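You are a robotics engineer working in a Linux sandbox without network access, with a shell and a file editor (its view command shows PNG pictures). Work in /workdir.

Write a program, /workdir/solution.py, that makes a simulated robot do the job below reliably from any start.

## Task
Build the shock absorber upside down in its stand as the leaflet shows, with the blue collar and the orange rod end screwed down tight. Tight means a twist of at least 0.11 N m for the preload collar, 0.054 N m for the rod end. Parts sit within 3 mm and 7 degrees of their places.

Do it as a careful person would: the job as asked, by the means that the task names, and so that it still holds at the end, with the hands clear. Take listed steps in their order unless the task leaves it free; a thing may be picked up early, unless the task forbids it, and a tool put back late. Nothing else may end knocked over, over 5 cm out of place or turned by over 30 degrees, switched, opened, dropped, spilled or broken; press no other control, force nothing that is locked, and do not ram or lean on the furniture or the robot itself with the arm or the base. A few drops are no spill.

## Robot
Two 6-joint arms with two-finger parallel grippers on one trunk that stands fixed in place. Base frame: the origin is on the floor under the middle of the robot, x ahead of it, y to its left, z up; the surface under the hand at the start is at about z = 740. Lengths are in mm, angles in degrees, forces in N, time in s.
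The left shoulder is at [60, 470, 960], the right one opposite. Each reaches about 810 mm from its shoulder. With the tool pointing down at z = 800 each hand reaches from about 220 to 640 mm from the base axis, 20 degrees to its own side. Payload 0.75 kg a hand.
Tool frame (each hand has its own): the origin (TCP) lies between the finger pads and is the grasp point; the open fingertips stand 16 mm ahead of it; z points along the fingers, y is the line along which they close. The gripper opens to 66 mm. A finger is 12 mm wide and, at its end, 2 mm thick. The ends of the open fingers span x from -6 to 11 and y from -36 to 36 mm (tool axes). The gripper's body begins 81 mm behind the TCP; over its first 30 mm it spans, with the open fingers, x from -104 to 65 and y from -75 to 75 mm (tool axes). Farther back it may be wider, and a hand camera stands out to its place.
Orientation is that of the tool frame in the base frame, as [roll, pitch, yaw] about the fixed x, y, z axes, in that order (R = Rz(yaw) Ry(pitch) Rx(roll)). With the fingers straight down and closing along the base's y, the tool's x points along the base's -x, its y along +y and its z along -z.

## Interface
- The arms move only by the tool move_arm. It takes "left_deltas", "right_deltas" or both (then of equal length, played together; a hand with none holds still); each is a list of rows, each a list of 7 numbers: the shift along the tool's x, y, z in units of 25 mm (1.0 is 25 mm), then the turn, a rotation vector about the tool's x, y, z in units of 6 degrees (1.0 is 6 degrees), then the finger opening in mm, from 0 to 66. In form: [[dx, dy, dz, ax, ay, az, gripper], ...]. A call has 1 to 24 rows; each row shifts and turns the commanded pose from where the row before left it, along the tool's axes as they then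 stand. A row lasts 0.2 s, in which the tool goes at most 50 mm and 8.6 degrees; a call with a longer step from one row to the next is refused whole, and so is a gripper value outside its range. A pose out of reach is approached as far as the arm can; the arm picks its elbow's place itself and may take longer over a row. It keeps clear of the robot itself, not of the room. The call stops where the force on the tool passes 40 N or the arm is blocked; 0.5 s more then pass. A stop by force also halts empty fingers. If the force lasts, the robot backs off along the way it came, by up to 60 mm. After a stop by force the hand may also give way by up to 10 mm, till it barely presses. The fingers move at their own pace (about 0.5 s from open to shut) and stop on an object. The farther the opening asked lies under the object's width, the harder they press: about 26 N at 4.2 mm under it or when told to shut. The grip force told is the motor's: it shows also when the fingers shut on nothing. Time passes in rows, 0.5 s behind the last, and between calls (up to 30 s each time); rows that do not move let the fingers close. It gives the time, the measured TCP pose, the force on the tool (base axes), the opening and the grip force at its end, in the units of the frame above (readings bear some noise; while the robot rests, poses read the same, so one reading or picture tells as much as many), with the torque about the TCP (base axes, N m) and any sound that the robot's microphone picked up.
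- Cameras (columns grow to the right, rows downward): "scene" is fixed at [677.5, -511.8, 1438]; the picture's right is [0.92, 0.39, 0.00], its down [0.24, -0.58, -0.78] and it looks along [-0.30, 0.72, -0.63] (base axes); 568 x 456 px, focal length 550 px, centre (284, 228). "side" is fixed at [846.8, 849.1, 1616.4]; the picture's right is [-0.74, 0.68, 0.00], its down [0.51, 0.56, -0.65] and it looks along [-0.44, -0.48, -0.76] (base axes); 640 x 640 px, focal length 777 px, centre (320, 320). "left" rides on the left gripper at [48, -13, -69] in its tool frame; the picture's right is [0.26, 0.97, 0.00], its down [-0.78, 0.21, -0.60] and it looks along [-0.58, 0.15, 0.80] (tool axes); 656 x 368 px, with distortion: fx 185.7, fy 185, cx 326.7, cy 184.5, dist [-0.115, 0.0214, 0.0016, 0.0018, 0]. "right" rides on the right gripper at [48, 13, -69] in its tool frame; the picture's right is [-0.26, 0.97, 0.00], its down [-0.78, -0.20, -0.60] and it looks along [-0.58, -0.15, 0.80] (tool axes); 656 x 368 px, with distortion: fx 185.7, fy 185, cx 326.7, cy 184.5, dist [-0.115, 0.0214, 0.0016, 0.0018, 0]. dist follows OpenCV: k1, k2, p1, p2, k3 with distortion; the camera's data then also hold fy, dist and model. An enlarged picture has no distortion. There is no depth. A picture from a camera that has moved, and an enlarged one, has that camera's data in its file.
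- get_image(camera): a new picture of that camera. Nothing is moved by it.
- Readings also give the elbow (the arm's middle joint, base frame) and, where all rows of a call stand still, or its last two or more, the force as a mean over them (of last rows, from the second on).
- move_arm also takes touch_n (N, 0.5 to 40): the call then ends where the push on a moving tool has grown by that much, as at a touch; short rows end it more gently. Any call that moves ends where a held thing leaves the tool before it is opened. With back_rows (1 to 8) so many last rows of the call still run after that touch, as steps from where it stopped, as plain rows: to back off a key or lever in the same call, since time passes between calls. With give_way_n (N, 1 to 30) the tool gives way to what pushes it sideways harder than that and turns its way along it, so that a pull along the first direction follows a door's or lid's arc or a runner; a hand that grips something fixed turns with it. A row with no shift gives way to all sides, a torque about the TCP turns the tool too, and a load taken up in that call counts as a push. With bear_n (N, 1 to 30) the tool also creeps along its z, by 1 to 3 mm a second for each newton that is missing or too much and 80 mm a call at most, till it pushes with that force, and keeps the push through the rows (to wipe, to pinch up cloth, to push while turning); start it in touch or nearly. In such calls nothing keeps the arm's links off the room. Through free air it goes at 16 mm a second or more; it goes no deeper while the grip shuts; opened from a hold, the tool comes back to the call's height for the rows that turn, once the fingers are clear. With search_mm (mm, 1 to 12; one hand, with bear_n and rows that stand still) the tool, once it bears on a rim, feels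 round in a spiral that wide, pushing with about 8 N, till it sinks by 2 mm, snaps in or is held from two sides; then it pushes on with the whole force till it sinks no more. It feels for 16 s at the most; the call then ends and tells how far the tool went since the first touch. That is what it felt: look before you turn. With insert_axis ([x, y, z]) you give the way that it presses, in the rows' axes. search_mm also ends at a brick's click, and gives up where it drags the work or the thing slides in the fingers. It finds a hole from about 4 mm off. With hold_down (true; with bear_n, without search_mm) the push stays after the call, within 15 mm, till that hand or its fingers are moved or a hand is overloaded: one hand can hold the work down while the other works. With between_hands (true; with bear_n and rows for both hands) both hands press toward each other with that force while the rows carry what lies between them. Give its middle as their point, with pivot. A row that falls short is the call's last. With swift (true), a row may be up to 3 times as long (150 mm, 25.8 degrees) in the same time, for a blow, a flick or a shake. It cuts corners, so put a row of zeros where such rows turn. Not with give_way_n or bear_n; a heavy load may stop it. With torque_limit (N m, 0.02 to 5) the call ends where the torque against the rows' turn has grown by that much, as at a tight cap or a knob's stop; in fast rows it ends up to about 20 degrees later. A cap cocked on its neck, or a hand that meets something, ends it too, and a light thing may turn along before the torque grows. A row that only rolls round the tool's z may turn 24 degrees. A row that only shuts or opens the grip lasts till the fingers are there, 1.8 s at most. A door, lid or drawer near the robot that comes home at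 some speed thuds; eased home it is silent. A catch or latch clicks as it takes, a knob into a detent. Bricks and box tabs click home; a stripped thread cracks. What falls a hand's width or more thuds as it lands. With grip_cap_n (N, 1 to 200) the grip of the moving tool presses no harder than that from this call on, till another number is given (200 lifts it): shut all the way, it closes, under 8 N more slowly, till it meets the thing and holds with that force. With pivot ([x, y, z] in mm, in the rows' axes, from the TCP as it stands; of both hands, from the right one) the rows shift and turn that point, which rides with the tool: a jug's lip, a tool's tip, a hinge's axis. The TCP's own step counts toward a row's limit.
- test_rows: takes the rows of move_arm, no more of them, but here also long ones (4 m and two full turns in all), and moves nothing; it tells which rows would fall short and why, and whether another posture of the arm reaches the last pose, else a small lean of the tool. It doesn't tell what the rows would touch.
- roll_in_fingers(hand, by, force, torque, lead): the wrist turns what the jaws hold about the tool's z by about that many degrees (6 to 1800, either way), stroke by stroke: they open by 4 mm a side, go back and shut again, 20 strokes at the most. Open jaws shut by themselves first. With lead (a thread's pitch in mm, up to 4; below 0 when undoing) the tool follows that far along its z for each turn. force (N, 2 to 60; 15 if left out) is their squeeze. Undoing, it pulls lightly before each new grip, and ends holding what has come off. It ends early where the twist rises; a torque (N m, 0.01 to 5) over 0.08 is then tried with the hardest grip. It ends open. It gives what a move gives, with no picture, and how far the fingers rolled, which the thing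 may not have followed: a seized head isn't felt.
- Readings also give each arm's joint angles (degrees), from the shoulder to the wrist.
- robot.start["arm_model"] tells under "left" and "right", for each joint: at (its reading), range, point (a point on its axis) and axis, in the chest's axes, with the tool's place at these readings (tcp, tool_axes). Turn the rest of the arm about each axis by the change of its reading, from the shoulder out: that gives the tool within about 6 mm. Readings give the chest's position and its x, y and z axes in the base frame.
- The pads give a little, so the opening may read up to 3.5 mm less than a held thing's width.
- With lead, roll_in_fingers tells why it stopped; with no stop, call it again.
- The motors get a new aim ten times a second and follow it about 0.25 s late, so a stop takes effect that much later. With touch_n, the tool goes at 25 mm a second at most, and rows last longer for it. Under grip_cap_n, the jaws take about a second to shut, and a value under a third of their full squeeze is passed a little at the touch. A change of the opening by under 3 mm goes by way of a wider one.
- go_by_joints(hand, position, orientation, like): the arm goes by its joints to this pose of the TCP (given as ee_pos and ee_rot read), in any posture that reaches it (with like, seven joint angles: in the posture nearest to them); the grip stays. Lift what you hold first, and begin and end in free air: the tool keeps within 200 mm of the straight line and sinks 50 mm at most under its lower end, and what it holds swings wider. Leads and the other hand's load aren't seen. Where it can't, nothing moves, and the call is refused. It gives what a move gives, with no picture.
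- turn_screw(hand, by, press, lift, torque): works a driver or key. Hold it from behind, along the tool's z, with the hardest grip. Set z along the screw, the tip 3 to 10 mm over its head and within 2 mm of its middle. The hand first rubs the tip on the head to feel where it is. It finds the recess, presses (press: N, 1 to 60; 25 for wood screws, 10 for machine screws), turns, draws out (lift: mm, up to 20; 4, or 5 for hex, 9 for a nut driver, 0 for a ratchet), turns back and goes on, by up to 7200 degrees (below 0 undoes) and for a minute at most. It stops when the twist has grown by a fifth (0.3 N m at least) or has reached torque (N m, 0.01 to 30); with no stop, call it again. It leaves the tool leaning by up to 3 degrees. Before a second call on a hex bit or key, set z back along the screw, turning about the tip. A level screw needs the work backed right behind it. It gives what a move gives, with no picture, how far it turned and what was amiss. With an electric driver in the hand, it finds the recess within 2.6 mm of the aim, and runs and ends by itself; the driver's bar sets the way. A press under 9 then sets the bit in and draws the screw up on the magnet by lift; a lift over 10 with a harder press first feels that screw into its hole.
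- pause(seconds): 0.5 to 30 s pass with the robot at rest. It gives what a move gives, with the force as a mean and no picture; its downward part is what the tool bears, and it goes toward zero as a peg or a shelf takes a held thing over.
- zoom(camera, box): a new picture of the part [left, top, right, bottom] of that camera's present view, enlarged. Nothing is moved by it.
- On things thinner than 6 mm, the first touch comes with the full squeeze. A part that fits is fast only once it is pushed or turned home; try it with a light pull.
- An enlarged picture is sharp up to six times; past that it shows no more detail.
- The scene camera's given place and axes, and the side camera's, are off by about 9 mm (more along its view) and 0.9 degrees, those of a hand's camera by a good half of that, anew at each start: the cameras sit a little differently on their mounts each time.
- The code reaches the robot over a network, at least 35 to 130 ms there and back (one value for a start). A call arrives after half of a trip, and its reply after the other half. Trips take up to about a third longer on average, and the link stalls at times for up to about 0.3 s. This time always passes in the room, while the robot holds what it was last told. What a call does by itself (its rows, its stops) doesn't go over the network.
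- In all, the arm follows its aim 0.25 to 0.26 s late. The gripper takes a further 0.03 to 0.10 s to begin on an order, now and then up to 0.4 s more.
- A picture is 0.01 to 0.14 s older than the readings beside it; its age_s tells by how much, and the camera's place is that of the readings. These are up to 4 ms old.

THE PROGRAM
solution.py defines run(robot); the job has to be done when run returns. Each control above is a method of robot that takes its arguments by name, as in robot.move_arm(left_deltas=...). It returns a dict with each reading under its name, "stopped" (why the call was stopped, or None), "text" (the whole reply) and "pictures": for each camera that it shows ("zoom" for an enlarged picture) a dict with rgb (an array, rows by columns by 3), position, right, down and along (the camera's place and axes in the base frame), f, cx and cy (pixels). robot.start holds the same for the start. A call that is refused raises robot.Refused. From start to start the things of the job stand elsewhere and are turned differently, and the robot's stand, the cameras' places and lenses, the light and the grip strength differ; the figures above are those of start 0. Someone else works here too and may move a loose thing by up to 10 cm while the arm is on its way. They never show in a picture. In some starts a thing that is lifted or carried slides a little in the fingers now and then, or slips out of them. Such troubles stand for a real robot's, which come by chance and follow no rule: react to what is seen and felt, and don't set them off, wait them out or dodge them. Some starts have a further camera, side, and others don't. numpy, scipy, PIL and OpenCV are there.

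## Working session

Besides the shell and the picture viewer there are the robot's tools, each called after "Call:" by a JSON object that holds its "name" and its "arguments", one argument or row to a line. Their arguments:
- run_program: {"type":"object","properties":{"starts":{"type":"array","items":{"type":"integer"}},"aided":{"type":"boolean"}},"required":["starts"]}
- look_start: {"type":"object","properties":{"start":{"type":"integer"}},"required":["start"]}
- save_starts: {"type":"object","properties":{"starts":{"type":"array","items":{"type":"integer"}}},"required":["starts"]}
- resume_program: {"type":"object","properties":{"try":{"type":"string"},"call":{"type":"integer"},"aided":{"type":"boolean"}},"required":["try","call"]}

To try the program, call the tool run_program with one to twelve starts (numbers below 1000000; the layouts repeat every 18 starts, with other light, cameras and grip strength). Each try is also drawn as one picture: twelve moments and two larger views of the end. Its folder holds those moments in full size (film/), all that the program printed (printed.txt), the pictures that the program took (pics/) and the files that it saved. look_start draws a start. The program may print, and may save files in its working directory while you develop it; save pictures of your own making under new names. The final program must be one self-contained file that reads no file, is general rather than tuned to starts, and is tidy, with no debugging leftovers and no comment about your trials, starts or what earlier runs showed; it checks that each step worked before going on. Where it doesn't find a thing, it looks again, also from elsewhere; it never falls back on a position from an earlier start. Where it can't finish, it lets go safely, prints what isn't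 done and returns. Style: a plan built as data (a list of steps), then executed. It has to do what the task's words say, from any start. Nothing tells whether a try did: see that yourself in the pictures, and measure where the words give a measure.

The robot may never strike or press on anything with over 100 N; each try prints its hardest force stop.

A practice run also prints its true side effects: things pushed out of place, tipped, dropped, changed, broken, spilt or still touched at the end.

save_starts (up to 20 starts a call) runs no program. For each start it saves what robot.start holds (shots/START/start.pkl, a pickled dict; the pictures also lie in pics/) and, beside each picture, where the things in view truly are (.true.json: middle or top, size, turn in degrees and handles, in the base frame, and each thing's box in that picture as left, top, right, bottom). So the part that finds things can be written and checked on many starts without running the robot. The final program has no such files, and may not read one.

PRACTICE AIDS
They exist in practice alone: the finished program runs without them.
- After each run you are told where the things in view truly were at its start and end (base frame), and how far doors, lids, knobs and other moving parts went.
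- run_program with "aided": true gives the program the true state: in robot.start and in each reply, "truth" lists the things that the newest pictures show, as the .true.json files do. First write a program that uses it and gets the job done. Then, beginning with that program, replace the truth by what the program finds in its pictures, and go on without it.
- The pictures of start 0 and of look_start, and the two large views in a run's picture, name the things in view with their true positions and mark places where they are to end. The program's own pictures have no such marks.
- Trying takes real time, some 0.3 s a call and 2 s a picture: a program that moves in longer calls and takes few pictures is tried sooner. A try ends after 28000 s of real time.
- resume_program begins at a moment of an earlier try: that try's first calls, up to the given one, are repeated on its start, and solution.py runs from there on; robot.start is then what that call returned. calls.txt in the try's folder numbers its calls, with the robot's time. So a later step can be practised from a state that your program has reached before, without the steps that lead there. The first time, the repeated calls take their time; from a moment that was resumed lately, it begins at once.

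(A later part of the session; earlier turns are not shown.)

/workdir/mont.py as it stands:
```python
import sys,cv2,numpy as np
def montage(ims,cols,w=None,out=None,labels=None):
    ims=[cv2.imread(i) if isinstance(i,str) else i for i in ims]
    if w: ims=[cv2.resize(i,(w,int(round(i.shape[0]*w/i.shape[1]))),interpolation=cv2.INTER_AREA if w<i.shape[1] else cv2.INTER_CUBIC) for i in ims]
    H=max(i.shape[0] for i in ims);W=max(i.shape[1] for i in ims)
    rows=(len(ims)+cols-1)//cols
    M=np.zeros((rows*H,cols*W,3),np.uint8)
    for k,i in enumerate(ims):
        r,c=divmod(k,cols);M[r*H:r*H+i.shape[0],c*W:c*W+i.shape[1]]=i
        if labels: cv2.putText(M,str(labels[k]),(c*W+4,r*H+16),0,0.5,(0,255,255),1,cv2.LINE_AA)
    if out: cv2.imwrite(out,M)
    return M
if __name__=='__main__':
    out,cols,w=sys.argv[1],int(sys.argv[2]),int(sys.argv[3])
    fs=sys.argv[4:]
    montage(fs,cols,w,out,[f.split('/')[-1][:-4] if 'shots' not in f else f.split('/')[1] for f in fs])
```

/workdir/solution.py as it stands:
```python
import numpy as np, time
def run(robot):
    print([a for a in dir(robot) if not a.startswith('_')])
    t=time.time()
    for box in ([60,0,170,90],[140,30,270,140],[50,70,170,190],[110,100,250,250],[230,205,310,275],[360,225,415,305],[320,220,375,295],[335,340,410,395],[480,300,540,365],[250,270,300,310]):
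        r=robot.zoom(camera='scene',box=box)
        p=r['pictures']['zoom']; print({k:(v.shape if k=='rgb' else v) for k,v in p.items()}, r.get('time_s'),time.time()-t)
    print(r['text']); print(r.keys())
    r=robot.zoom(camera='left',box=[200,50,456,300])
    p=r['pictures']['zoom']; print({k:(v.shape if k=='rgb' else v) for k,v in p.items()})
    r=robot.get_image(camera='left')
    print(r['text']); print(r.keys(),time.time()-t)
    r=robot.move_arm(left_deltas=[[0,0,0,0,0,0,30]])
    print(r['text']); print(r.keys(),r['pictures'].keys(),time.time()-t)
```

```bash
cd /workdir; df -h . | tail -1; mkdir -p exp; cat > exp/base.py <<'E'
import numpy as np, time, pickle
from scipy.spatial.transform import Rotation as Ro
np.set_printoptions(precision=2,suppress=True,linewidth=200)
class Log:
    def __init__(s,robot):
        s.r=robot; s.start=robot.start; s.Refused=robot.Refused; s.log=[('start',{},s.slim(robot.start))]
    def slim(s,r):
        r=dict(r); r['pictures']={c:{k:v for k,v in p.items() if k!='rgb'} for c,p in r.get('pictures',{}).items()}; return r
    def __getattr__(s,n):
        def f(**k):
            r=getattr(s.r,n)(**k); s.log.append((n,k,s.slim(r))); return r
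        return f
    def save(s): pickle.dump(s.log,open('log.pkl','wb'))
def Rv(v): return Ro.from_rotvec(np.radians(v)).as_matrix()
def rv(R): return np.degrees(Ro.from_matrix(R).as_rotvec())
DOWN=np.diag([-1.,1,-1])
def down(yaw,tilt=0): return Rv([0,0,yaw])@Rv([0,-tilt,0])@DOWN
class Arm:
    def __init__(s,robot,h):
        s.r=robot;s.h=h;s.read(robot.start);s.cp=s.p.copy();s.cR=s.R.copy();s.g=66
    def read(s,r):
        s.p=np.array(r[s.h+'_ee_pos']);s.R=Ro.from_euler('xyz',r[s.h+'_ee_rot'],degrees=True).as_matrix();s.F=np.array(r[s.h+'_contact_force']);s.q=np.array(r[s.h+'_joint angles']);s.last=r
    def go(s,p=None,R=None,g=None,step=30,n=None,wait=0,**k):
        p=s.cp if p is None else np.array(p,float);R=s.cR if R is None else R
        if g is not None:s.g=g
        w=rv(s.cR.T@R);d=p-s.cp
        n=n or max(1,int(np.ceil(max(np.linalg.norm(d)/step,np.linalg.norm(w)/8))))
        rows=[];Rc=s.cR
        for i in range(n):
            rows.append([*map(float,Rc.T@d/n/25),*map(float,w/n/6),float(s.g)]);Rc=Rc@Rv(w/n)
        rows+=[[0,0,0,0,0,0,float(s.g)]]*wait
        for i in range(0,len(rows),24):
            r=s.r.move_arm(**{s.h+'_deltas':rows[i:i+24]},**k);s.read(r)
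            if r['stopped']: print('STOP',r['stopped'])
        s.cp=p;s.cR=R
        s.r.log[-1][2]['cmd']=(s.h,p.copy(),R.copy())
        return r
E
cat > exp/e1.py <<'E'
def run(robot):
    robot=Log(robot)
    try: main(robot)
    finally: robot.save()
def main(robot):
    L=Arm(robot,'left');t=time.time()
    print(robot.start.get('truth'))
    def st(tag): print(tag,L.cp,'err',L.p-L.cp,rv(L.R@L.cR.T),'F',L.F,L.last['time_s'],round(time.time()-t,1))
    L.go([330,200,900],down(0));st('a')
    for i in range(3): L.go();st('z')
    for ax in range(3):
        for sg in (1,-1):
            for i in range(8):
                d=np.zeros(3);d[ax]=sg*1.5;L.go(L.cp+d);st('s')
    for g in (66,40,20,0):
        L.go(g=g);st('g');print(L.last['left_finger_gap'])
        robot.zoom(camera='left',box=[227,100,427,212])
    robot.get_image(camera='left')
E
cat exp/base.py exp/e1.py > solution.py
```

```text
/dev/vda        252G  1.5G   80G   2% /
```

Call:
{"name": "run_program", "arguments": {
  "starts": [0],
  "aided": true
}}

```text
start 0: the program ran to its end; ended at 46 s after 61 calls; force stops 0; side effects: none; picture: runs/004_start0/film.png
truly, at the start (base frame, mm): shock stand middle [352.0, 237.0, 755.0], turned 163.0 degrees; shock body middle [413.0, 45.0, 804.0], turned -90.0 degrees; bump stop middle [320.0, -178.0, 745.0], turned -29.0 degrees; coil spring middle [398.0, 115.0, 772.0], turned -135.0 degrees; spring seat middle [316.0, 12.0, 749.0], turned -116.0 degrees; preload collar middle [299.0, 150.0, 744.0], turned 94.0 degrees; rod end middle [458.0, -77.0, 753.0], turned 86.0 degrees; shock parts holder middle [381.0, -5.0, 751.0], turned -90.0 degrees; throttle lever middle [540.0, -71.0, 796.0], slid to -0.0 (shut -22.0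, open 22.0); transmitter power switch middle [528.0, -108.0, 780.0], turned to -12.0 degrees (shut -12.0, open 12.0); steering wheel middle [546.0, -155.0, 789.0], turned to -0.0 degrees (shut -35.0, open 35.0); transmitter battery middle [563.0, -105.0, 786.0], turned -86.0 degrees; spare hood middle [561.0, 200.0, 744.0], turned -77.0 degrees; radio transmitter middle [557.0, -114.0, 788.0], turned -86.0 degrees; spare tailgate middle [543.0, 364.0, 745.0], turned -101.0 degrees; lamp board jig middle [535.0, 40.0, 749.0], turned -90.0 degrees
truly, at the end (base frame, mm): shock stand middle [352.0, 237.0, 755.0], turned 163.0 degrees; shock body middle [413.0, 45.0, 804.0], turned -90.0 degrees; bump stop middle [320.0, -178.0, 745.0], turned -29.0 degrees; coil spring middle [398.0, 115.0, 772.0], turned -135.0 degrees; spring seat middle [316.0, 12.0, 749.0], turned -116.0 degrees; preload collar middle [299.0, 150.0, 744.0], turned 94.0 degrees; rod end middle [458.0, -77.0, 753.0], turned 86.0 degrees; shock parts holder middle [381.0, -5.0, 751.0], turned -90.0 degrees; spare hood middle [561.0, 200.0, 744.0], turned -77.0 degrees; throttle lever middle [540.0, -71.0, 796.0], slid to -0.0 (shut -22.0, open 22.0); transmitter power switch middle [528.0, -108.0, 780.0], turned to -12.0 degrees (shut -12.0, open 12.0); steering wheel middle [546.0, -155.0, 789.0], turned to -0.0 degrees (shut -35.0, open 35.0); lamp board jig middle [535.0, 40.0, 749.0], turned -90.0 degrees; transmitter battery middle [563.0, -105.0, 786.0], turned -86.0 degrees; spare tailgate middle [543.0, 364.0, 745.0], turned -101.0 degrees; radio transmitter middle [557.0, -114.0, 788.0], turned -86.0 degrees
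truly, parts that move: throttle lever slides from -22 (shut) to 22 (open) mm: -0 at the start, -0 to -0 on the way, -0 at the end; transmitter power switch turns from -12 (shut) to 12 (open) degrees: -12 at the start, -12 to -12 on the way, -12 at the end; steering wheel turns from -35 (shut) to 35 (open) degrees: -0 at the start, -0 to -0 on the way, -0 at the end
 [330. 212. 900.] err [ 0.  -1.9 -3.9] [ 0.5  0.4 -0. ] F [ 5.2 -5.3 -1.2] 23.0 34.0
s [330.  210.5 900. ] err [ 0.  -0.3 -3.9] [ 0.5  0.4 -0. ] F [ 4.  -3.7 -0.7] 23.8 35.1
s [330. 209. 900.] err [-0.1  1.2 -3.8] [ 0.5  0.4 -0. ] F [ 2.6 -2.3 -0.4] 24.6 36.0
s [330.  207.5 900. ] err [-0.4  2.3 -3.7] [ 0.4  0.4 -0. ] F [-0.4  0.3 -1.7] 25.4 37.1
s [330. 206. 900.] err [-1.2  2.3 -3.7] [ 0.4  0.4 -0. ] F [-0.7  1.9 -2. ] 26.2 38.0
s [330.  204.5 900. ] err [-0.4  2.9 -2.5] [ 0.2  0.2 -0. ] F [-2.8  3.1 -2.6] 27.0 39.0
s [330. 203. 900.] err [-0.9  1.8 -1.3] [0.1 0.1 0.1] F [-2.5  3.2 -1.5] 27.8 40.1
s [330.  201.5 900. ] err [-1.   2.8 -1.1] [0.1 0.  0.1] F [-3.5  3.6 -1. ] 28.6 42.1
s [330. 200. 900.] err [0.  2.4 0.4] [-0.1 -0.2  0.1] F [-3.7  3.8 -1.5] 29.4 43.7
s [330.  200.  901.5] err [ 0.2  2.2 -0.4] [-0.1 -0.1  0.1] F [-3.8  4.2 -1.4] 30.1 45.2
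s [330. 200. 903.] err [ 0.2  1.9 -1. ] [ 0.  -0.1  0.1] F [-2.8  3.4 -2.2] 31.0 46.8
s [330.  200.  904.5] err [ 0.1  2.1 -1.6] [0.1 0.  0.1] F [-3.   2.7 -1.8] 31.8 47.8
s [330. 200. 906.] err [ 0.1  2.1 -2.7] [0.2 0.1 0.1] F [-1.5  2.9 -2. ] 32.5 48.8
s [330.  200.  907.5] err [ 0.   2.2 -3.7] [0.3 0.2 0.1] F [-2.3  2.3 -3.3] 33.4 49.8
s [330. 200. 909.] err [-0.3  2.4 -4.8] [0.4 0.3 0.1] F [-1.8  1.5 -1.9] 34.1 51.8
s [330.  200.  910.5] err [-0.7  2.6 -5.7] [0.5 0.4 0.1] F [-1.2  0.6 -3. ] 35.0 52.9
s [330. 200. 912.] err [-0.8  2.2 -6.3] [0.5 0.4 0.1] F [-0.4  0.8 -3.4] 35.8 53.9
s [330.  200.  910.5] err [-0.7  2.  -4.5] [0.5 0.4 0.1] F [ 0.9 -0.3 -2.5] 36.6 54.9
s [330. 200. 909.] err [-0.5  1.8 -2.9] [0.4 0.4 0.1] F [ 1.2 -0.3 -0.6] 37.4 55.8
s [330.  200.  907.5] err [ 0.2  1.  -1.4] [0.3 0.2 0.1] F [ 2.2 -1.7  0. ] 38.2 56.7
s [330. 200. 906.] err [0.6 0.6 0.1] [0.1 0.  0.1] F [0.9 0.7 1.1] 39.0 57.6
s [330.  200.  904.5] err [1.1 0.1 1.7] [ 0.  -0.1  0.1] F [ 1.9 -0.3  0.5] 39.8 59.5
s [330. 200. 903.] err [ 1.5 -0.3  2.9] [-0.2 -0.3  0.1] F [ 1.  -1.7  1.8] 40.6 60.4
s [330.  200.  901.5] err [ 2.  -0.8  4.1] [-0.4 -0.5  0.1] F [ 1.  -1.   1.4] 41.4 61.4
s [330. 200. 900.] err [ 1.9 -0.8  4.9] [-0.4 -0.5  0.1] F [ 1.5 -1.5  2.7] 42.1 62.4
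g [330. 200. 900.] err [ 1.8 -0.7  4.7] [-0.4 -0.5  0.1] F [ 1.1 -0.9  2.4] 42.9 63.3
66.0
g [330. 200. 900.] err [ 1.5 -0.8  4.5] [-0.5 -0.4  0.1] F [ 0.4 -1.7  1.6] 44.0 66.0
40.0
g [330. 200. 900.] err [ 1.8 -0.5  4. ] [-0.4 -0.6  0.1] F [ 1.9 -1.   2.2] 45.1 69.2
20.0
g [330. 200. 900.] err [ 1.4 -0.6  3.8] [-0.4 -0.5  0.2] F [ 0.1 -0.2  2.3] 46.2 71.9
0.0
```

```bash
cd /workdir; ls runs/004_start0; head -c 400 runs/004_start0/printed.txt; echo; sed -n 2,30p runs/004_start0/printed.txt; python3 mont.py v/a.jpg 2 656 runs/004_start0/pics/00[1-9]*.png
```

```text
calls.txt
film
film.png
log.pkl
pics
printed.txt
solution.py
[{'name': 'shock stand', 'centre': [352.0, 237.0, 755.0], 'size': [96.0, 72.0, 30.0], 'yaw': 163.0, 'tilt': 0, 'foot_top_z': [740.0, 770.0]}, {'name': 'shock body', 'centre': [413.0, 45.0, 804.0], 'size': [24.0, 24.0, 115.0], 'yaw': -90.0, 'tilt': 0, 'foot_top_z': [746.0, 861.0]}, {'name': 'bump stop', 'centre': [320.0, -178.0, 745.0], 'size': [14.0, 14.0, 11.0], 'yaw': -29.0, 'tilt': 0, 'foot_top
a [330. 200. 900.] err [ 2.2 -0.9  5.5] [-0.5 -0.5 -0. ] F [ 0.5 -0.5  2.6] 1.4 1.7
z [330. 200. 900.] err [ 2.1 -0.8  5. ] [-0.5 -0.5  0.1] F [ 0.1 -0.2  2.8] 2.2 2.8
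z [330. 200. 900.] err [ 2.1 -1.   4.8] [-0.5 -0.5  0.1] F [1.1 0.4 2.9] 3.0 4.0
z [330. 200. 900.] err [ 2.  -0.9  4.6] [-0.5 -0.5  0.1] F [ 0.4 -0.1  1.7] 3.8 5.0
s [331.5 200.  900. ] err [ 0.3 -0.7  4. ] [-0.4 -0.4  0.1] F [-0.9  1.2  2.2] 4.6 6.2
s [333. 200. 900.] err [-1.2 -0.6  2.6] [-0.2 -0.2  0.1] F [-3.4  2.3  1. ] 5.4 7.3
s [334.5 200.  900. ] err [-1.9  0.4  2.1] [-0.2 -0.2  0.1] F [-3.7  2.9 -0.2] 6.2 9.3
s [336. 200. 900.] err [-2.7  1.   1.3] [-0.1 -0.1 -0. ] F [-4.2  4.2  0.6] 7.0 10.3
s [337.5 200.  900. ] err [-2.6  0.6  0.7] [-0.1 -0.1 -0. ] F [-4.7  4.   0.1] 7.8 11.4
s [339. 200. 900.] err [-2.5 -0.1  1. ] [-0.2 -0.2 -0. ] F [-4.1  3.5 -1. ] 8.6 12.4
s [340.5 200.  900. ] err [-2.2  0.5  0.5] [-0.2 -0.2 -0. ] F [-4.4  4.   0. ] 9.4 13.4
s [342. 200. 900.] err [-2.3  0.   0.9] [-0.2 -0.2 -0. ] F [-5.8  3.9 -0.2] 10.2 14.5
s [340.5 200.  900. ] err [-0.6  0.   1.1] [-0.2 -0.2 -0. ] F [-2.5  2.3 -0.5] 11.0 15.6
s [339. 200. 900.] err [ 1.  -0.1  1.2] [-0.2 -0.2 -0. ] F [-0.3  1.1  0.9] 11.8 17.6
s [337.5 200.  900. ] err [ 1.8 -0.4  1. ] [-0.2 -0.2 -0. ] F [ 2.5 -1.2  1.3] 12.6 18.7
s [336. 200. 900.] err [ 2.  -0.3  0.1] [-0.1 -0.1 -0. ] F [ 3.2 -2.  -0.1] 13.4 19.8
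s [334.5 200.  900. ] err [ 1.6  0.1 -0.8] [0.1 0.1 0.1] F [ 4.3 -4.2  0.5] 14.2 20.9
s [333. 200. 900.] err [ 2.   0.1 -1.9] [0.2 0.1 0.1] F [ 3.7 -3.3  0.9] 15.0 22.0
s [331.5 200.  900. ] err [ 1.4  0.  -2.7] [0.3 0.3 0.1] F [ 4.3 -4.2 -0.8] 15.8 23.1
s [330. 200. 900.] err [ 1.2  0.1 -4. ] [0.4 0.4 0.1] F [ 4.4 -5.  -1. ] 16.6 24.2
s [330.  201.5 900. ] err [ 0.8 -1.1 -4.3] [0.5 0.4 0.1] F [ 4.8 -5.  -1.5] 17.3 26.0
s [330. 203. 900.] err [ 0.  -1.6 -3.9] [ 0.5  0.4 -0. ] F [ 5.  -5.5 -1.9] 18.1 27.0
s [330.  204.5 900. ] err [-0.1 -1.5 -3.6] [ 0.5  0.4 -0. ] F [ 4.6 -5.2 -0.5] 18.9 28.0
s [330. 206. 900.] err [ 0.  -1.3 -4.1] [ 0.5  0.4 -0. ] F [ 5.  -5.7 -0.5] 19.7 29.0
s [330.  207.5 900. ] err [ 0.  -1.3 -4.2] [ 0.5  0.4 -0. ] F [ 5.3 -6.  -1. ] 20.5 30.0
s [330. 209. 900.] err [ 0.  -1.6 -4.3] [ 0.5  0.4 -0. ] F [ 4.7 -4.8 -0.7] 21.3 31.0
s [330.  210.5 900. ] err [ 0.  -1.5 -4. ] [ 0.5  0.4 -0. ] F [ 5.2 -5.4 -0.7] 22.1 32.0
s [330. 212. 900.] err [ 0.  -1.9 -3.9] [ 0.5  0.4 -0. ] F [ 5.2 -5.3 -1.2] 23.0 34.0
s [330.  210.5 900. ] err [ 0.  -0.3 -3.9] [ 0.5  0.4 -0. ] F [ 4.  -3.7 -0.7] 23.8 35.1[ WARN:0@0.013] global loadsave.cpp:275 findDecoder imread_('runs/004_start0/pics/00[1-9]*.png'): can't open/read file: check file path/integrity
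Traceback (most recent call last):
  File "/workdir/mont.py", line 16, in <module>
    montage(fs,cols,w,out,[f.split('/')[-1][:-4] if 'shots' not in f else f.split('/')[1] for f in fs])
    ~~~~~~~^^^^^^^^^^^^^^^^^^^^^^^^^^^^^^^^^^^^^^^^^^^^^^^^^^^^^^^^^^^^^^^^^^^^^^^^^^^^^^^^^^^^^^^^^^^^
  File "/workdir/mont.py", line 4, in montage
    if w: ims=[cv2.resize(i,(w,int(round(i.shape[0]*w/i.shape[1]))),interpolation=cv2.INTER_AREA if w<i.shape[1] else cv2.INTER_CUBIC) for i in ims]
                                         ^^^^^^^
AttributeError: 'NoneType' object has no attribute 'shape'
```

View /workdir/v/a.jpg

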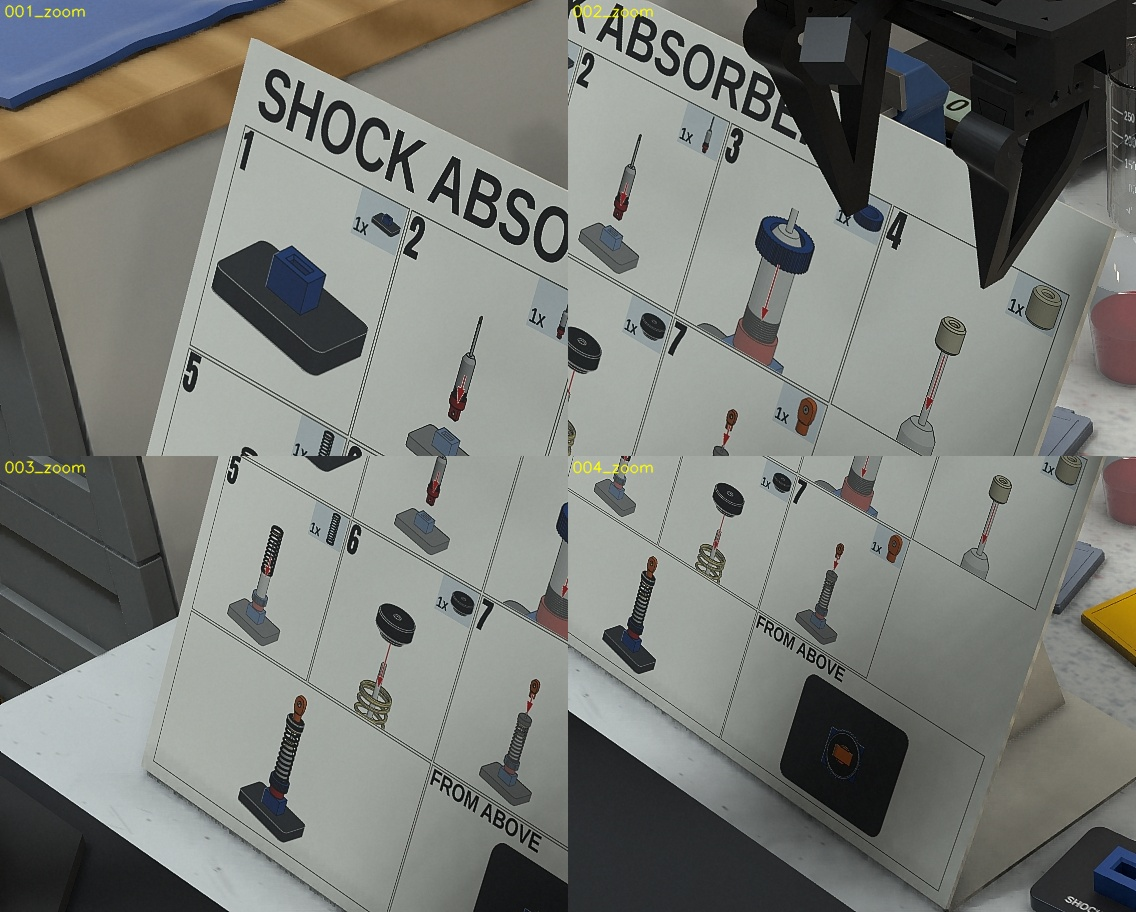

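```bash
cd /workdir; cat > exp/kin.py <<'E'
class Kin:
    def __init__(s,start,h):
        m=start['arm_model'][h];u=[0,1,3,4,5,6]
        c=np.array([0,0,960.])
        s.q0=np.array(m['at'])[u];s.rng=np.array(m['range'])[u];s.pt=np.array(m['point'])[u]+c;s.ax=np.array(m['axis'])[u];s.ax/=np.linalg.norm(s.ax,axis=1)[:,None]
        s.tcp=np.array(m['tcp'])+c;s.R0=Ro.from_matrix(np.array(m['tool_axes']).T).as_matrix()
    def fk(s,q,full=False):
        R=np.eye(3);t=np.zeros(3);P=[];A=[]
        for i in range(6):
            P.append(R@s.pt[i]+t);A.append(R@s.ax[i])
            Ri=Rv(s.ax[i]*(q[i]-s.q0[i]));t=t+R@(s.pt[i]-Ri@s.pt[i]);R=R@Ri
        p=R@s.tcp+t;R=R@s.R0
        if full:
            P=np.array(P);A=np.array(A);J=np.vstack([np.radians(np.cross(A,p-P)).T,A.T]);return p,R,J,P,A
        return p,R
    def ik(s,p,R,q):
        q=np.array(q,float)
        if len(q)==7:q=q[[0,1,3,4,5,6]]
        for i in range(30):
            p1,R1,J,_,_=s.fk(q,True);e=np.r_[p-p1,rv(R@R1.T)]
            if np.abs(e).max()<1e-5:break
            d=np.linalg.solve(J,e);q+=d*min(1,20/np.abs(d).max())
        return q
E
cat exp/base.py exp/kin.py > lib0.py; python3 - <<'E'
from lib0 import *
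L=pickle.load(open('runs/004_start0/log.pkl','rb'))
K=Kin(L[0][2],'left')
q0=None
for n,k,r in L[1:]:
    if n!='move_arm':continue
    _,cp,cR=r['cmd'];q=np.array(r['left_joint angles'])
    qc=K.ik(cp,cR,q);qm=K.ik(np.array(r['left_ee_pos']),Ro.from_euler('xyz',r['left_ee_rot'],degrees=True).as_matrix(),q)
    if q0 is None:q0=qc
    J=K.fk(qm,True)[2].copy();J[:3]*=180/np.pi/1000
    tau=J.T@np.r_[r['left_contact_force'],r['left_ft_torque']]
    print(qc-q0,qm-qc,tau)
E
```

```text
[0. 0. 0. 0. 0. 0.] [-0.14 -0.53 -0.43  0.    0.25 -0.14] [ 0.   -0.87 -0.77  0.01  0.02  0.  ]
[ 0. -0. -0.  0.  0.  0.] [-0.14 -0.51 -0.35  0.    0.15 -0.04] [ 0.02 -0.94 -0.68  0.02  0.1   0.01]
[ 0. -0. -0.  0.  0.  0.] [-0.12 -0.47 -0.36  0.    0.12 -0.02] [-0.43 -0.99 -0.8  -0.15  0.04  0.02]
[ 0. -0. -0.  0.  0.  0.] [-0.12 -0.47 -0.31  0.    0.08 -0.02] [-0.07 -0.53 -0.43  0.03  0.07 -0.01]
[-0.16  0.18 -0.25 -0.    0.08 -0.16] [ 0.04 -0.56 -0.05  0.    0.05  0.14] [-0.1  -0.69 -0.01  0.03  0.36  0.02]
[-0.32  0.35 -0.51 -0.    0.16 -0.32] [ 0.19 -0.46  0.11  0.    0.07  0.29] [ 0.24 -0.08  1.17  0.2   0.88  0.05]
[-0.47  0.53 -0.77 -0.    0.24 -0.47] [ 0.16 -0.62  0.45  0.   -0.11  0.25] [0.2  0.35 1.65 0.09 0.94 0.01]
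[-0.63  0.71 -1.03 -0.    0.32 -0.63] [ 0.17 -0.63  0.64  0.   -0.15  0.17] [-0.06  0.13  1.88  0.06  1.2   0.04]
[-0.78  0.89 -1.29 -0.    0.4  -0.78] [ 0.21 -0.52  0.61  0.   -0.23  0.2 ] [0.16 0.29 2.04 0.1  1.19 0.01]
[-0.94  1.06 -1.55 -0.    0.49 -0.94] [ 0.27 -0.54  0.57  0.   -0.31  0.26] [0.13 0.55 1.94 0.13 0.92 0.01]
[-1.09  1.24 -1.81 -0.    0.57 -1.09] [ 0.17 -0.53  0.66  0.01 -0.42  0.17] [0.05 0.2  1.87 0.08 1.03 0.02]
[-1.24  1.42 -2.08 -0.    0.65 -1.24] [ 0.23 -0.52  0.57  0.01 -0.33  0.23] [0.46 0.3  2.21 0.25 1.19 0.02]
[-1.09  1.24 -1.81 -0.    0.57 -1.09] [ 0.06 -0.33  0.25  0.01 -0.2   0.06] [ 0.04  0.21  1.1   0.02  0.5  -0.01]
[-0.94  1.06 -1.55 -0.    0.49 -0.94] [-0.09 -0.14 -0.06  0.01 -0.09 -0.1 ] [-0.21 -0.34  0.04 -0.09  0.15 -0.02]
[-0.78  0.89 -1.29 -0.    0.4  -0.78] [-0.15  0.01 -0.23  0.01 -0.06 -0.15] [-0.34 -0.58 -1.16 -0.12 -0.45 -0.  ]
[-0.63  0.71 -1.03 -0.    0.32 -0.63] [-0.18  0.18 -0.29  0.   -0.04 -0.18] [-0.29 -0.01 -1.06 -0.14 -0.57 -0.02]
[-0.47  0.53 -0.77 -0.    0.24 -0.47] [-0.18  0.33 -0.31 -0.    0.12 -0.08] [ 0.01 -0.37 -1.99  0.04 -1.01 -0.01]
[-0.32  0.35 -0.51 -0.    0.16 -0.32] [-0.18  0.52 -0.34 -0.08  0.04 -0.04] [-0.12 -0.47 -1.75 -0.02 -0.8   0.03]
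[-0.16  0.18 -0.25 -0.    0.08 -0.16] [-0.15  0.65 -0.36 -0.    0.13 -0.05] [-0.03  0.15 -1.63  0.01 -0.98  0.02]
[ 0. -0. -0. -0.  0.  0.] [-0.14  0.82 -0.31 -0.    0.06 -0.04] [ 0.16  0.13 -1.85  0.09 -1.15  0.01]
[-0.16 -0.18  0.25 -0.   -0.08 -0.16] [ 0.07  0.98 -0.48 -0.08  0.14  0.21] [ 0.01  0.31 -1.81  0.07 -1.2   0.05]
[-0.32 -0.35  0.51 -0.   -0.16 -0.32] [ 0.21  0.91 -0.46 -0.08  0.19  0.25] [ 0.14  0.43 -1.88  0.1  -1.3  -0.  ]
[-0.48 -0.52  0.76 -0.   -0.23 -0.48] [ 0.21  0.86 -0.45 -0.08  0.23  0.25] [ 0.13 -0.03 -2.04  0.13 -1.17  0.05]
[-0.64 -0.7   1.01 -0.   -0.31 -0.64] [ 0.18  0.89 -0.39 -0.09  0.13  0.22] [ 0.19 -0.13 -2.32  0.09 -1.34  0.02]
[-0.81 -0.87  1.25 -0.   -0.38 -0.81] [ 0.18  0.9  -0.38 -0.09  0.11  0.22] [ 0.19  0.02 -2.35  0.15 -1.44  0.03]
[-0.97 -1.04  1.5  -0.   -0.46 -0.97] [ 0.22  0.94 -0.42 -0.09  0.11  0.26] [ 0.03 -0.03 -2.01  0.04 -1.2   0.03]
[-1.14 -1.22  1.75 -0.   -0.53 -1.14] [ 0.21  0.91 -0.42 -0.09  0.15  0.25] [ 0.06 -0.05 -2.25  0.07 -1.34  0.04]
[-1.3  -1.39  1.99 -0.   -0.6  -1.3 ] [ 0.25  0.94 -0.49 -0.09  0.19  0.3 ] [ 0.06  0.17 -2.07  0.07 -1.29  0.02]
[-1.14 -1.22  1.75 -0.   -0.53 -1.14] [ 0.08  0.76 -0.23 -0.09  0.11  0.12] [-0.04  0.11 -1.52 -0.   -0.9  -0.  ]
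[-0.97 -1.04  1.5  -0.   -0.46 -0.97] [-0.08  0.57  0.02 -0.09  0.05 -0.03] [-0.04  0.05 -0.98 -0.03 -0.57 -0.01]
[-0.81 -0.87  1.25 -0.   -0.38 -0.81] [-0.2   0.35  0.3  -0.01 -0.09 -0.2 ] [ 0.05  0.66  0.61  0.04  0.09 -0.03]
[-0.64 -0.7   1.01 -0.   -0.31 -0.64] [-0.12  0.26  0.44 -0.01 -0.13 -0.12] [-0.31  0.82  1.11 -0.16  0.32 -0.02]
[-0.48 -0.52  0.76 -0.   -0.23 -0.48] [-0.27  0.01  0.53 -0.   -0.26 -0.27] [-0.07  1.11  1.99 -0.06  0.7  -0.03]
[-0.32 -0.35  0.51 -0.   -0.16 -0.32] [-0.1  -0.12  0.45 -0.   -0.19  0.  ] [-0.2   0.58  1.55 -0.1   0.57  0.  ]
[-0.16 -0.18  0.25 -0.   -0.08 -0.16] [-0.16 -0.3   0.68 -0.08 -0.3  -0.02] [-0.06  0.6   1.91  0.03  0.92  0.02]
[ 0. -0. -0.  0.  0. -0.] [-0.22 -0.44  0.55 -0.08 -0.32 -0.08] [-0.02  0.69  2.02  0.    0.86 -0.02]
[-0.   -0.13 -0.13 -0.    0.27  0.  ] [-0.26 -0.28  0.49  0.   -0.35 -0.16] [-0.13  0.7   2.13 -0.04  0.96  0.01]
[-0.   -0.27 -0.27 -0.    0.53  0.  ] [-0.19 -0.15  0.44 -0.08 -0.35 -0.05] [-0.16  0.87  1.86 -0.1   0.66 -0.01]
[-0.  -0.4 -0.4 -0.   0.8  0. ] [-0.2  -0.05  0.42 -0.08 -0.3  -0.06] [ 0.08  0.71  1.64  0.05  0.6  -0.01]
[-0.   -0.53 -0.54 -0.    1.06  0.  ] [-0.2   0.12  0.41 -0.08 -0.32 -0.06] [-0.4   0.7   1.34 -0.15  0.38  0.02]
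[-0.   -0.66 -0.67 -0.    1.33  0.  ] [-0.2   0.27  0.41 -0.08 -0.33 -0.06] [ 0.    1.24  1.78 -0.    0.45 -0.01]
[-0.   -0.78 -0.81 -0.    1.6   0.  ] [-0.19  0.38  0.48 -0.08 -0.37 -0.05] [ 0.09  0.65  1.09  0.03  0.26 -0.01]
[-0.   -0.91 -0.95 -0.    1.86  0.  ] [-0.17  0.47  0.55 -0.08 -0.39 -0.03] [0.15 1.   1.01 0.13 0.04 0.01]
[-0.   -1.03 -1.1  -0.    2.13  0.  ] [-0.11  0.55  0.56 -0.08 -0.48  0.02] [-0.1   1.13  0.98 -0.04 -0.04 -0.01]
[-0.   -0.91 -0.95 -0.    1.86  0.  ] [-0.1   0.44  0.34 -0.08 -0.14  0.03] [-0.18  0.95  0.42 -0.05 -0.13  0.02]
[-0.   -0.78 -0.81 -0.    1.6   0.  ] [-0.14  0.31  0.19 -0.    0.07 -0.04] [-0.22  0.37 -0.   -0.07 -0.02 -0.02]
[-0.   -0.66 -0.67 -0.    1.33  0.  ] [-0.09  0.23 -0.03 -0.08  0.15  0.05] [-0.11  0.06 -0.72 -0.07 -0.35 -0.02]
[-0.   -0.53 -0.54 -0.    1.06  0.  ] [-0.09  0.03 -0.07 -0.08  0.11  0.05] [-0.46 -0.23 -0.14 -0.18  0.17  0.03]
[-0.  -0.4 -0.4 -0.   0.8  0. ] [-0.09 -0.07 -0.27 -0.08  0.26  0.05] [-0.43 -0.09 -0.47 -0.18 -0.13 -0.  ]
[-0.   -0.27 -0.27 -0.    0.53  0.  ] [-0.09 -0.25 -0.27 -0.08  0.16  0.05] [ 0.2  -0.57 -0.91  0.1  -0.16 -0.01]
[ 0.   -0.13 -0.13 -0.    0.27  0.  ] [-0.09 -0.4  -0.31 -0.08  0.07  0.05] [-0.01 -0.43 -0.67  0.04 -0.1   0.01]
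[ 0. -0. -0.  0.  0.  0.] [-0.08 -0.48 -0.36 -0.08  0.21  0.06] [ 0.05 -0.94 -1.23 -0.02 -0.22 -0.05]
[ 0. -0. -0.  0.  0.  0.] [-0.08 -0.49 -0.31 -0.08  0.16  0.06] [-0.04 -0.81 -0.93 -0.05 -0.1  -0.01]
[ 0. -0. -0.  0.  0.  0.] [-0.11 -0.49 -0.26  0.08  0.12 -0.05] [ 0.36 -0.55 -0.79  0.11 -0.16 -0.01]
[ 0. -0. -0.  0.  0.  0.] [-0.06 -0.49 -0.15 -0.16 -0.06  0.11] [-0.24 -0.76 -1.09 -0.08 -0.22 -0.  ]
[ 0. -0. -0.  0.  0.  0.] [-0.05 -0.47 -0.14 -0.08 -0.02  0.19] [ 0.02 -0.75 -0.55 -0.02  0.09  0.01]
```

```bash
cd /workdir; python3 - <<'E'
s=open('exp/base.py').read()
s=s.replace("{c:{k:v for k,v in p.items() if k!='rgb'}","{c:{k:(cv2.imencode('.png',v[...,::-1])[1] if k=='rgb' else v) for k,v in p.items()}").replace("import numpy as np,","import cv2, numpy as np,")
open('exp/base.py','w').write(s)
E
cat > exp/e2.py <<'E'
def run(robot):
    robot=Log(robot)
    try: main(robot)
    finally: robot.save()
def main(robot):
    L=Arm(robot,'left');Rr=Arm(robot,'right');t=time.time()
    S=np.array([t['centre'] for t in robot.start['truth'] if t['name']=='shock stand'][0])
    Rr.go([250,-350,1050],down(0))
    def shot():
        robot.zoom(camera='left',box=[187,10,467,167]);robot.get_image(camera='left')
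    L.go([S[0],S[1]-20,960],down(0));
    for g in (66,44,22,0,66):
        L.go(g=g);Rr.go(g=g)
        robot.zoom(camera='left',box=[227,110,427,222]);robot.zoom(camera='right',box=[227,110,427,222])
    for d,yaw,tilt in [((0,0,150),0,0),((0,0,60),0,0),((-30,0,60),0,0),((0,0,120),0,0),((0,0,120),30,0),((0,0,120),60,0),((0,0,120),30,0),((0,0,120),0,0),((0,0,120),-30,0),((0,0,120),-60,0),((0,0,120),-90,0),((0,0,120),-130,0),((0,0,120),-170,0),((0,0,120),-90,0),((0,0,120),0,0),((-40,0,120),0,20),((-80,0,120),0,40),((-40,0,120),0,20),((30,0,120),0,-15),((0,0,120),0,0),((0,0,200),0,0),((-30,-60,200),0,0),((-60,-120,200),0,0),((-80,-170,180),0,0),((30,-50,180),0,0),((0,0,120),0,0)]:
        L.go(S+d,down(yaw,tilt));shot()
E
cat exp/base.py exp/e2.py > solution.py; cat exp/base.py exp/kin.py > lib0.py
```

```text
(no output)
```

Call:
{"name": "run_program", "arguments": {
  "starts": [12,3,30],
  "aided": true
}}

```text
start 12: the program ran to its end; ended at 61 s after 100 calls; force stops 0; side effects: none; picture: runs/005_start12/film.png
truly, at the start (base frame, mm): shock stand middle [455.0, 183.0, 755.0], turned -172.0 degrees; shock body middle [478.0, 29.0, 804.0], turned -91.0 degrees; bump stop middle [333.0, 49.0, 745.0], turned -152.0 degrees; coil spring middle [314.0, -24.0, 772.0], turned -140.0 degrees; spring seat middle [389.0, -69.0, 752.0], turned -27.0 degrees; preload collar middle [362.0, 112.0, 744.0], turned -65.0 degrees; rod end middle [508.0, 90.0, 753.0], turned 162.0 degrees; shock parts holder middle [446.0, -20.0, 751.0], turned -91.0 degrees; throttle lever middle [590.0, -71.0, 796.0], slid to -0.0 (shut -22.0, open 22.0); transmitter power switch middle [578.0, -108.0, 780.0], turned to -12.0 degrees (shut -12.0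, open 12.0); steering wheel middle [596.0, -155.0, 789.0], turned to -0.0 degrees (shut -35.0, open 35.0); transmitter battery middle [613.0, -105.0, 786.0], turned -86.0 degrees; lamp board jig middle [585.0, 40.0, 749.0], turned -90.0 degrees; radio transmitter middle [607.0, -114.0, 788.0], turned -86.0 degrees; leaflet middle [392.0, 552.0, 873.0], turned -88.0 degrees; lamp lead middle [650.0, 3.0, 744.0]
truly, at the end (base frame, mm): shock stand middle [455.0, 183.0, 755.0], turned -172.0 degrees; shock body middle [478.0, 29.0, 804.0], turned -91.0 degrees; bump stop middle [333.0, 49.0, 745.0], turned -152.0 degrees; coil spring middle [314.0, -24.0, 772.0], turned -140.0 degrees; spring seat middle [389.0, -69.0, 752.0], turned -27.0 degrees; preload collar middle [362.0, 112.0, 744.0], turned -65.0 degrees; rod end middle [508.0, 90.0, 753.0], turned 162.0 degrees; spare hood middle [611.0, 201.0, 744.0], turned -77.0 degrees; lamp board jig middle [585.0, 40.0, 749.0], turned -90.0 degrees; shock parts holder middle [446.0, -20.0, 751.0], turned -91.0 degrees; spare tailgate middle [593.0, 364.0, 745.0], turned -101.0 degrees; print support scrap middle [658.0, 68.0, 747.0], turned -60.0 degrees; print support scrap middle [690.0, 89.0, 745.0], turned -90.0 degrees; lamp lead middle [650.0, 3.0, 744.0]; throttle lever middle [590.0, -71.0, 796.0], slid to -0.0 (shut -22.0, open 22.0); sanding block middle [735.0, 160.0, 755.0], turned -82.0 degrees
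truly, parts that move: throttle lever slides from -22 (shut) to 22 (open) mm: -0 at the start, -0 to -0 on the way, -0 at the end; transmitter power switch turns from -12 (shut) to 12 (open) degrees: -12 at the start, -12 to -12 on the way, -12 at the end; steering wheel turns from -35 (shut) to 35 (open) degrees: -0 at the start, -0 to -0 on the way, -0 at the end; left tow shackle turns from 0 (shut) to 100 (open) degrees: 0 at the start, 0 to 0 on the way, 0 at the end; right tow shackle turns from 0 (shut) to 100 (open) degrees: 0 at the start, 0 to 0 on the way, 0 at the end; temperature dial turns from 0 (shut) to 240 (open) degrees: 0 at the start, 0 to 0 on the way, 0 at the end; tie rod slides from -8 (shut) to 8 (open) mm: 0 at the start, 0 to 0 on the way, 0 at the end; left front truck wheel turns from 0 (shut) to 360 (open) degrees: 0 at the start, 0 to 0 on the way, 0 at the end

start 3: the program ran to its end; ended at 55 s after 100 calls; force stops 0; side effects: none; picture: runs/005_start3/film.png
truly, at the start (base frame, mm): shock stand middle [375.0, 115.0, 755.0], turned 62.0 degrees; shock body middle [389.0, -75.0, 804.0], turned -80.0 degrees; bump stop middle [462.0, -5.0, 745.0], turned 61.0 degrees; coil spring middle [388.0, 14.0, 772.0], turned 71.0 degrees; spring seat middle [469.0, -85.0, 746.0], turned 104.0 degrees; preload collar middle [312.0, -207.0, 748.0], turned 169.0 degrees; rod end middle [252.0, 11.0, 753.0], turned 57.0 degrees; leaflet middle [360.0, 445.0, 873.0], turned -89.0 degrees; shock parts holder middle [366.0, -130.0, 751.0], turned -80.0 degrees; spare tailgate middle [543.0, 214.0, 745.0], turned -101.0 degrees; throttle lever middle [540.0, -221.0, 796.0], slid to -0.0 (shut -22.0, open 22.0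); transmitter power switch middle [528.0, -258.0, 780.0], turned to -12.0 degrees (shut -12.0, open 12.0); roof hatch middle [543.0, 363.0, 744.0], turned -73.0 degrees; lamp board jig middle [535.0, -110.0, 749.0], turned -90.0 degrees; transmitter battery middle [563.0, -255.0, 786.0], turned -86.0 degrees; steering wheel middle [546.0, -305.0, 789.0], turned to -0.0 degrees (shut -35.0, open 35.0)
truly, at the end (base frame, mm): shock stand middle [375.0, 115.0, 755.0], turned 62.0 degrees; shock body middle [389.0, -75.0, 804.0], turned -80.0 degrees; bump stop middle [462.0, -5.0, 745.0], turned 61.0 degrees; coil spring middle [388.0, 14.0, 772.0], turned 71.0 degrees; spring seat middle [469.0, -85.0, 746.0], turned 104.0 degrees; preload collar middle [312.0, -207.0, 748.0], turned 169.0 degrees; rod end middle [252.0, 11.0, 753.0], turned 57.0 degrees; spare tailgate middle [543.0, 214.0, 745.0], turned -101.0 degrees; spare hood middle [561.0, 50.0, 744.0], turned -77.0 degrees; shock parts holder middle [366.0, -130.0, 751.0], turned -80.0 degrees; lamp board jig middle [535.0, -110.0, 749.0], turned -90.0 degrees; sponge middle [670.0, 140.0, 756.0]; roof hatch middle [543.0, 363.0, 744.0], turned -73.0 degrees; print support scrap middle [608.0, -83.0, 747.0], turned -60.0 degrees; leaflet middle [360.0, 445.0, 873.0], turned -89.0 degrees; print support scrap middle [640.0, -61.0, 745.0], turned -90.0 degrees
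truly, parts that move: throttle lever slides from -22 (shut) to 22 (open) mm: -0 at the start, -0 to -0 on the way, -0 at the end; transmitter power switch turns from -12 (shut) to 12 (open) degrees: -12 at the start, -12 to -12 on the way, -12 at the end; steering wheel turns from -35 (shut) to 35 (open) degrees: -0 at the start, -0 to -0 on the way, -0 at the end; temperature dial turns from 0 (shut) to 240 (open) degrees: 0 at the start, 0 to 0 on the way, 0 at the end; left tow shackle turns from 0 (shut) to 100 (open) degrees: 0 at the start, 0 to 0 on the way, 0 at the end; soldering station switch turns from -12 (shut) to 12 (open) degrees: -12 at the start, -12 to -12 on the way, -12 at the end

start 30: the program ran to its end; ended at 58 s after 100 calls; force stops 0; side effects: none; picture: runs/005_start30/film.png
truly, at the start (base frame, mm): shock stand middle [455.0, 183.0, 755.0], turned -172.0 degrees; shock body middle [478.0, 29.0, 804.0], turned -91.0 degrees; bump stop middle [333.0, 49.0, 745.0], turned -152.0 degrees; coil spring middle [314.0, -24.0, 772.0], turned -140.0 degrees; spring seat middle [389.0, -69.0, 752.0], turned -27.0 degrees; preload collar middle [362.0, 112.0, 744.0], turned -65.0 degrees; rod end middle [508.0, 90.0, 753.0], turned 162.0 degrees; shock parts holder middle [446.0, -20.0, 751.0], turned -91.0 degrees; throttle lever middle [590.0, -71.0, 796.0], slid to -0.0 (shut -22.0, open 22.0); transmitter power switch middle [578.0, -108.0, 780.0], turned to -12.0 degrees (shut -12.0, open 12.0); steering wheel middle [596.0, -155.0, 789.0], turned to -0.0 degrees (shut -35.0, open 35.0); transmitter battery middle [613.0, -105.0, 786.0], turned -86.0 degrees; radio transmitter middle [607.0, -114.0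, 788.0], turned -86.0 degrees; lamp board jig middle [585.0, 40.0, 749.0], turned -90.0 degrees; leaflet middle [392.0, 552.0, 873.0], turned -88.0 degrees; soldering iron middle [652.0, -265.0, 788.0], turned -90.0 degrees
truly, at the end (base frame, mm): shock stand middle [455.0, 183.0, 755.0], turned -172.0 degrees; shock body middle [478.0, 29.0, 804.0], turned -91.0 degrees; bump stop middle [333.0, 49.0, 745.0], turned -152.0 degrees; coil spring middle [314.0, -24.0, 772.0], turned -140.0 degrees; spring seat middle [389.0, -69.0, 752.0], turned -27.0 degrees; preload collar middle [362.0, 112.0, 744.0], turned -65.0 degrees; rod end middle [508.0, 90.0, 753.0], turned 162.0 degrees; spare hood middle [611.0, 200.0, 744.0], turned -77.0 degrees; lamp board jig middle [585.0, 40.0, 749.0], turned -90.0 degrees; shock parts holder middle [446.0, -20.0, 751.0], turned -91.0 degrees; spare tailgate middle [593.0, 364.0, 745.0], turned -101.0 degrees; print support scrap middle [658.0, 67.0, 747.0], turned -60.0 degrees; print support scrap middle [690.0, 89.0, 745.0], turned -90.0 degrees; lamp lead middle [650.0, 3.0, 744.0]; throttle lever middle [590.0, -71.0, 796.0], slid to -0.0 (shut -22.0, open 22.0); sanding block middle [735.0, 160.0, 755.0], turned -82.0 degrees
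truly, parts that move: throttle lever slides from -22 (shut) to 22 (open) mm: -0 at the start, -0 to -0 on the way, -0 at the end; transmitter power switch turns from -12 (shut) to 12 (open) degrees: -12 at the start, -12 to -12 on the way, -12 at the end; steering wheel turns from -35 (shut) to 35 (open) degrees: -0 at the start, -0 to -0 on the way, -0 at the end; left tow shackle turns from 0 (shut) to 100 (open) degrees: 0 at the start, 0 to 0 on the way, 0 at the end; right tow shackle turns from 0 (shut) to 100 (open) degrees: 0 at the start, 0 to 0 on the way, 0 at the end; temperature dial turns from 0 (shut) to 240 (open) degrees: 0 at the start, 0 to 0 on the way, 0 at the end; soldering station switch turns from -12 (shut) to 12 (open) degrees: -12 at the start, -12 to -12 on the way, -12 at the end; left front truck wheel turns from 0 (shut) to 360 (open) degrees: 0 at the start, 0 to 0 on the way, 0 at the end
```

```bash
cd /workdir; cat > lg.py <<'E'
import pickle,cv2,numpy as np,glob
def load(run):
    return pickle.load(open(glob.glob(f'runs/{run}*/log.pkl')[0],'rb'))
def pics(L):
    out=[];last=None
    for i,(n,k,r) in enumerate(L):
        if 'left_ee_pos' in r: last=r
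        for c,p in r.get('pictures',{}).items():
            p=dict(p);p['bgr']=cv2.imdecode(p['rgb'],1);p['rgb']=np.ascontiguousarray(p['bgr'][...,::-1]);p['call']=i;p['cam']=k.get('camera',c);p['kind']=c;p['read']=last;p['args']=k;p['truth']=r.get('truth');out.append(p)
    return out
E
python3 - <<'E'
from lg import *
from mont import montage
A=[]
for r in ('005_start12','005_start3/'.strip('/')+'/../005_start3','005_start30'):
    P=[p for p in pics(pickle.load(open(f'runs/{r}/log.pkl','rb'))) if p['kind']=='zoom']
    A+=[P[i]['bgr'] for i in (0,4,6)]
montage(A,3,656,'v/a.jpg')
E
```

```text
(no output)
```

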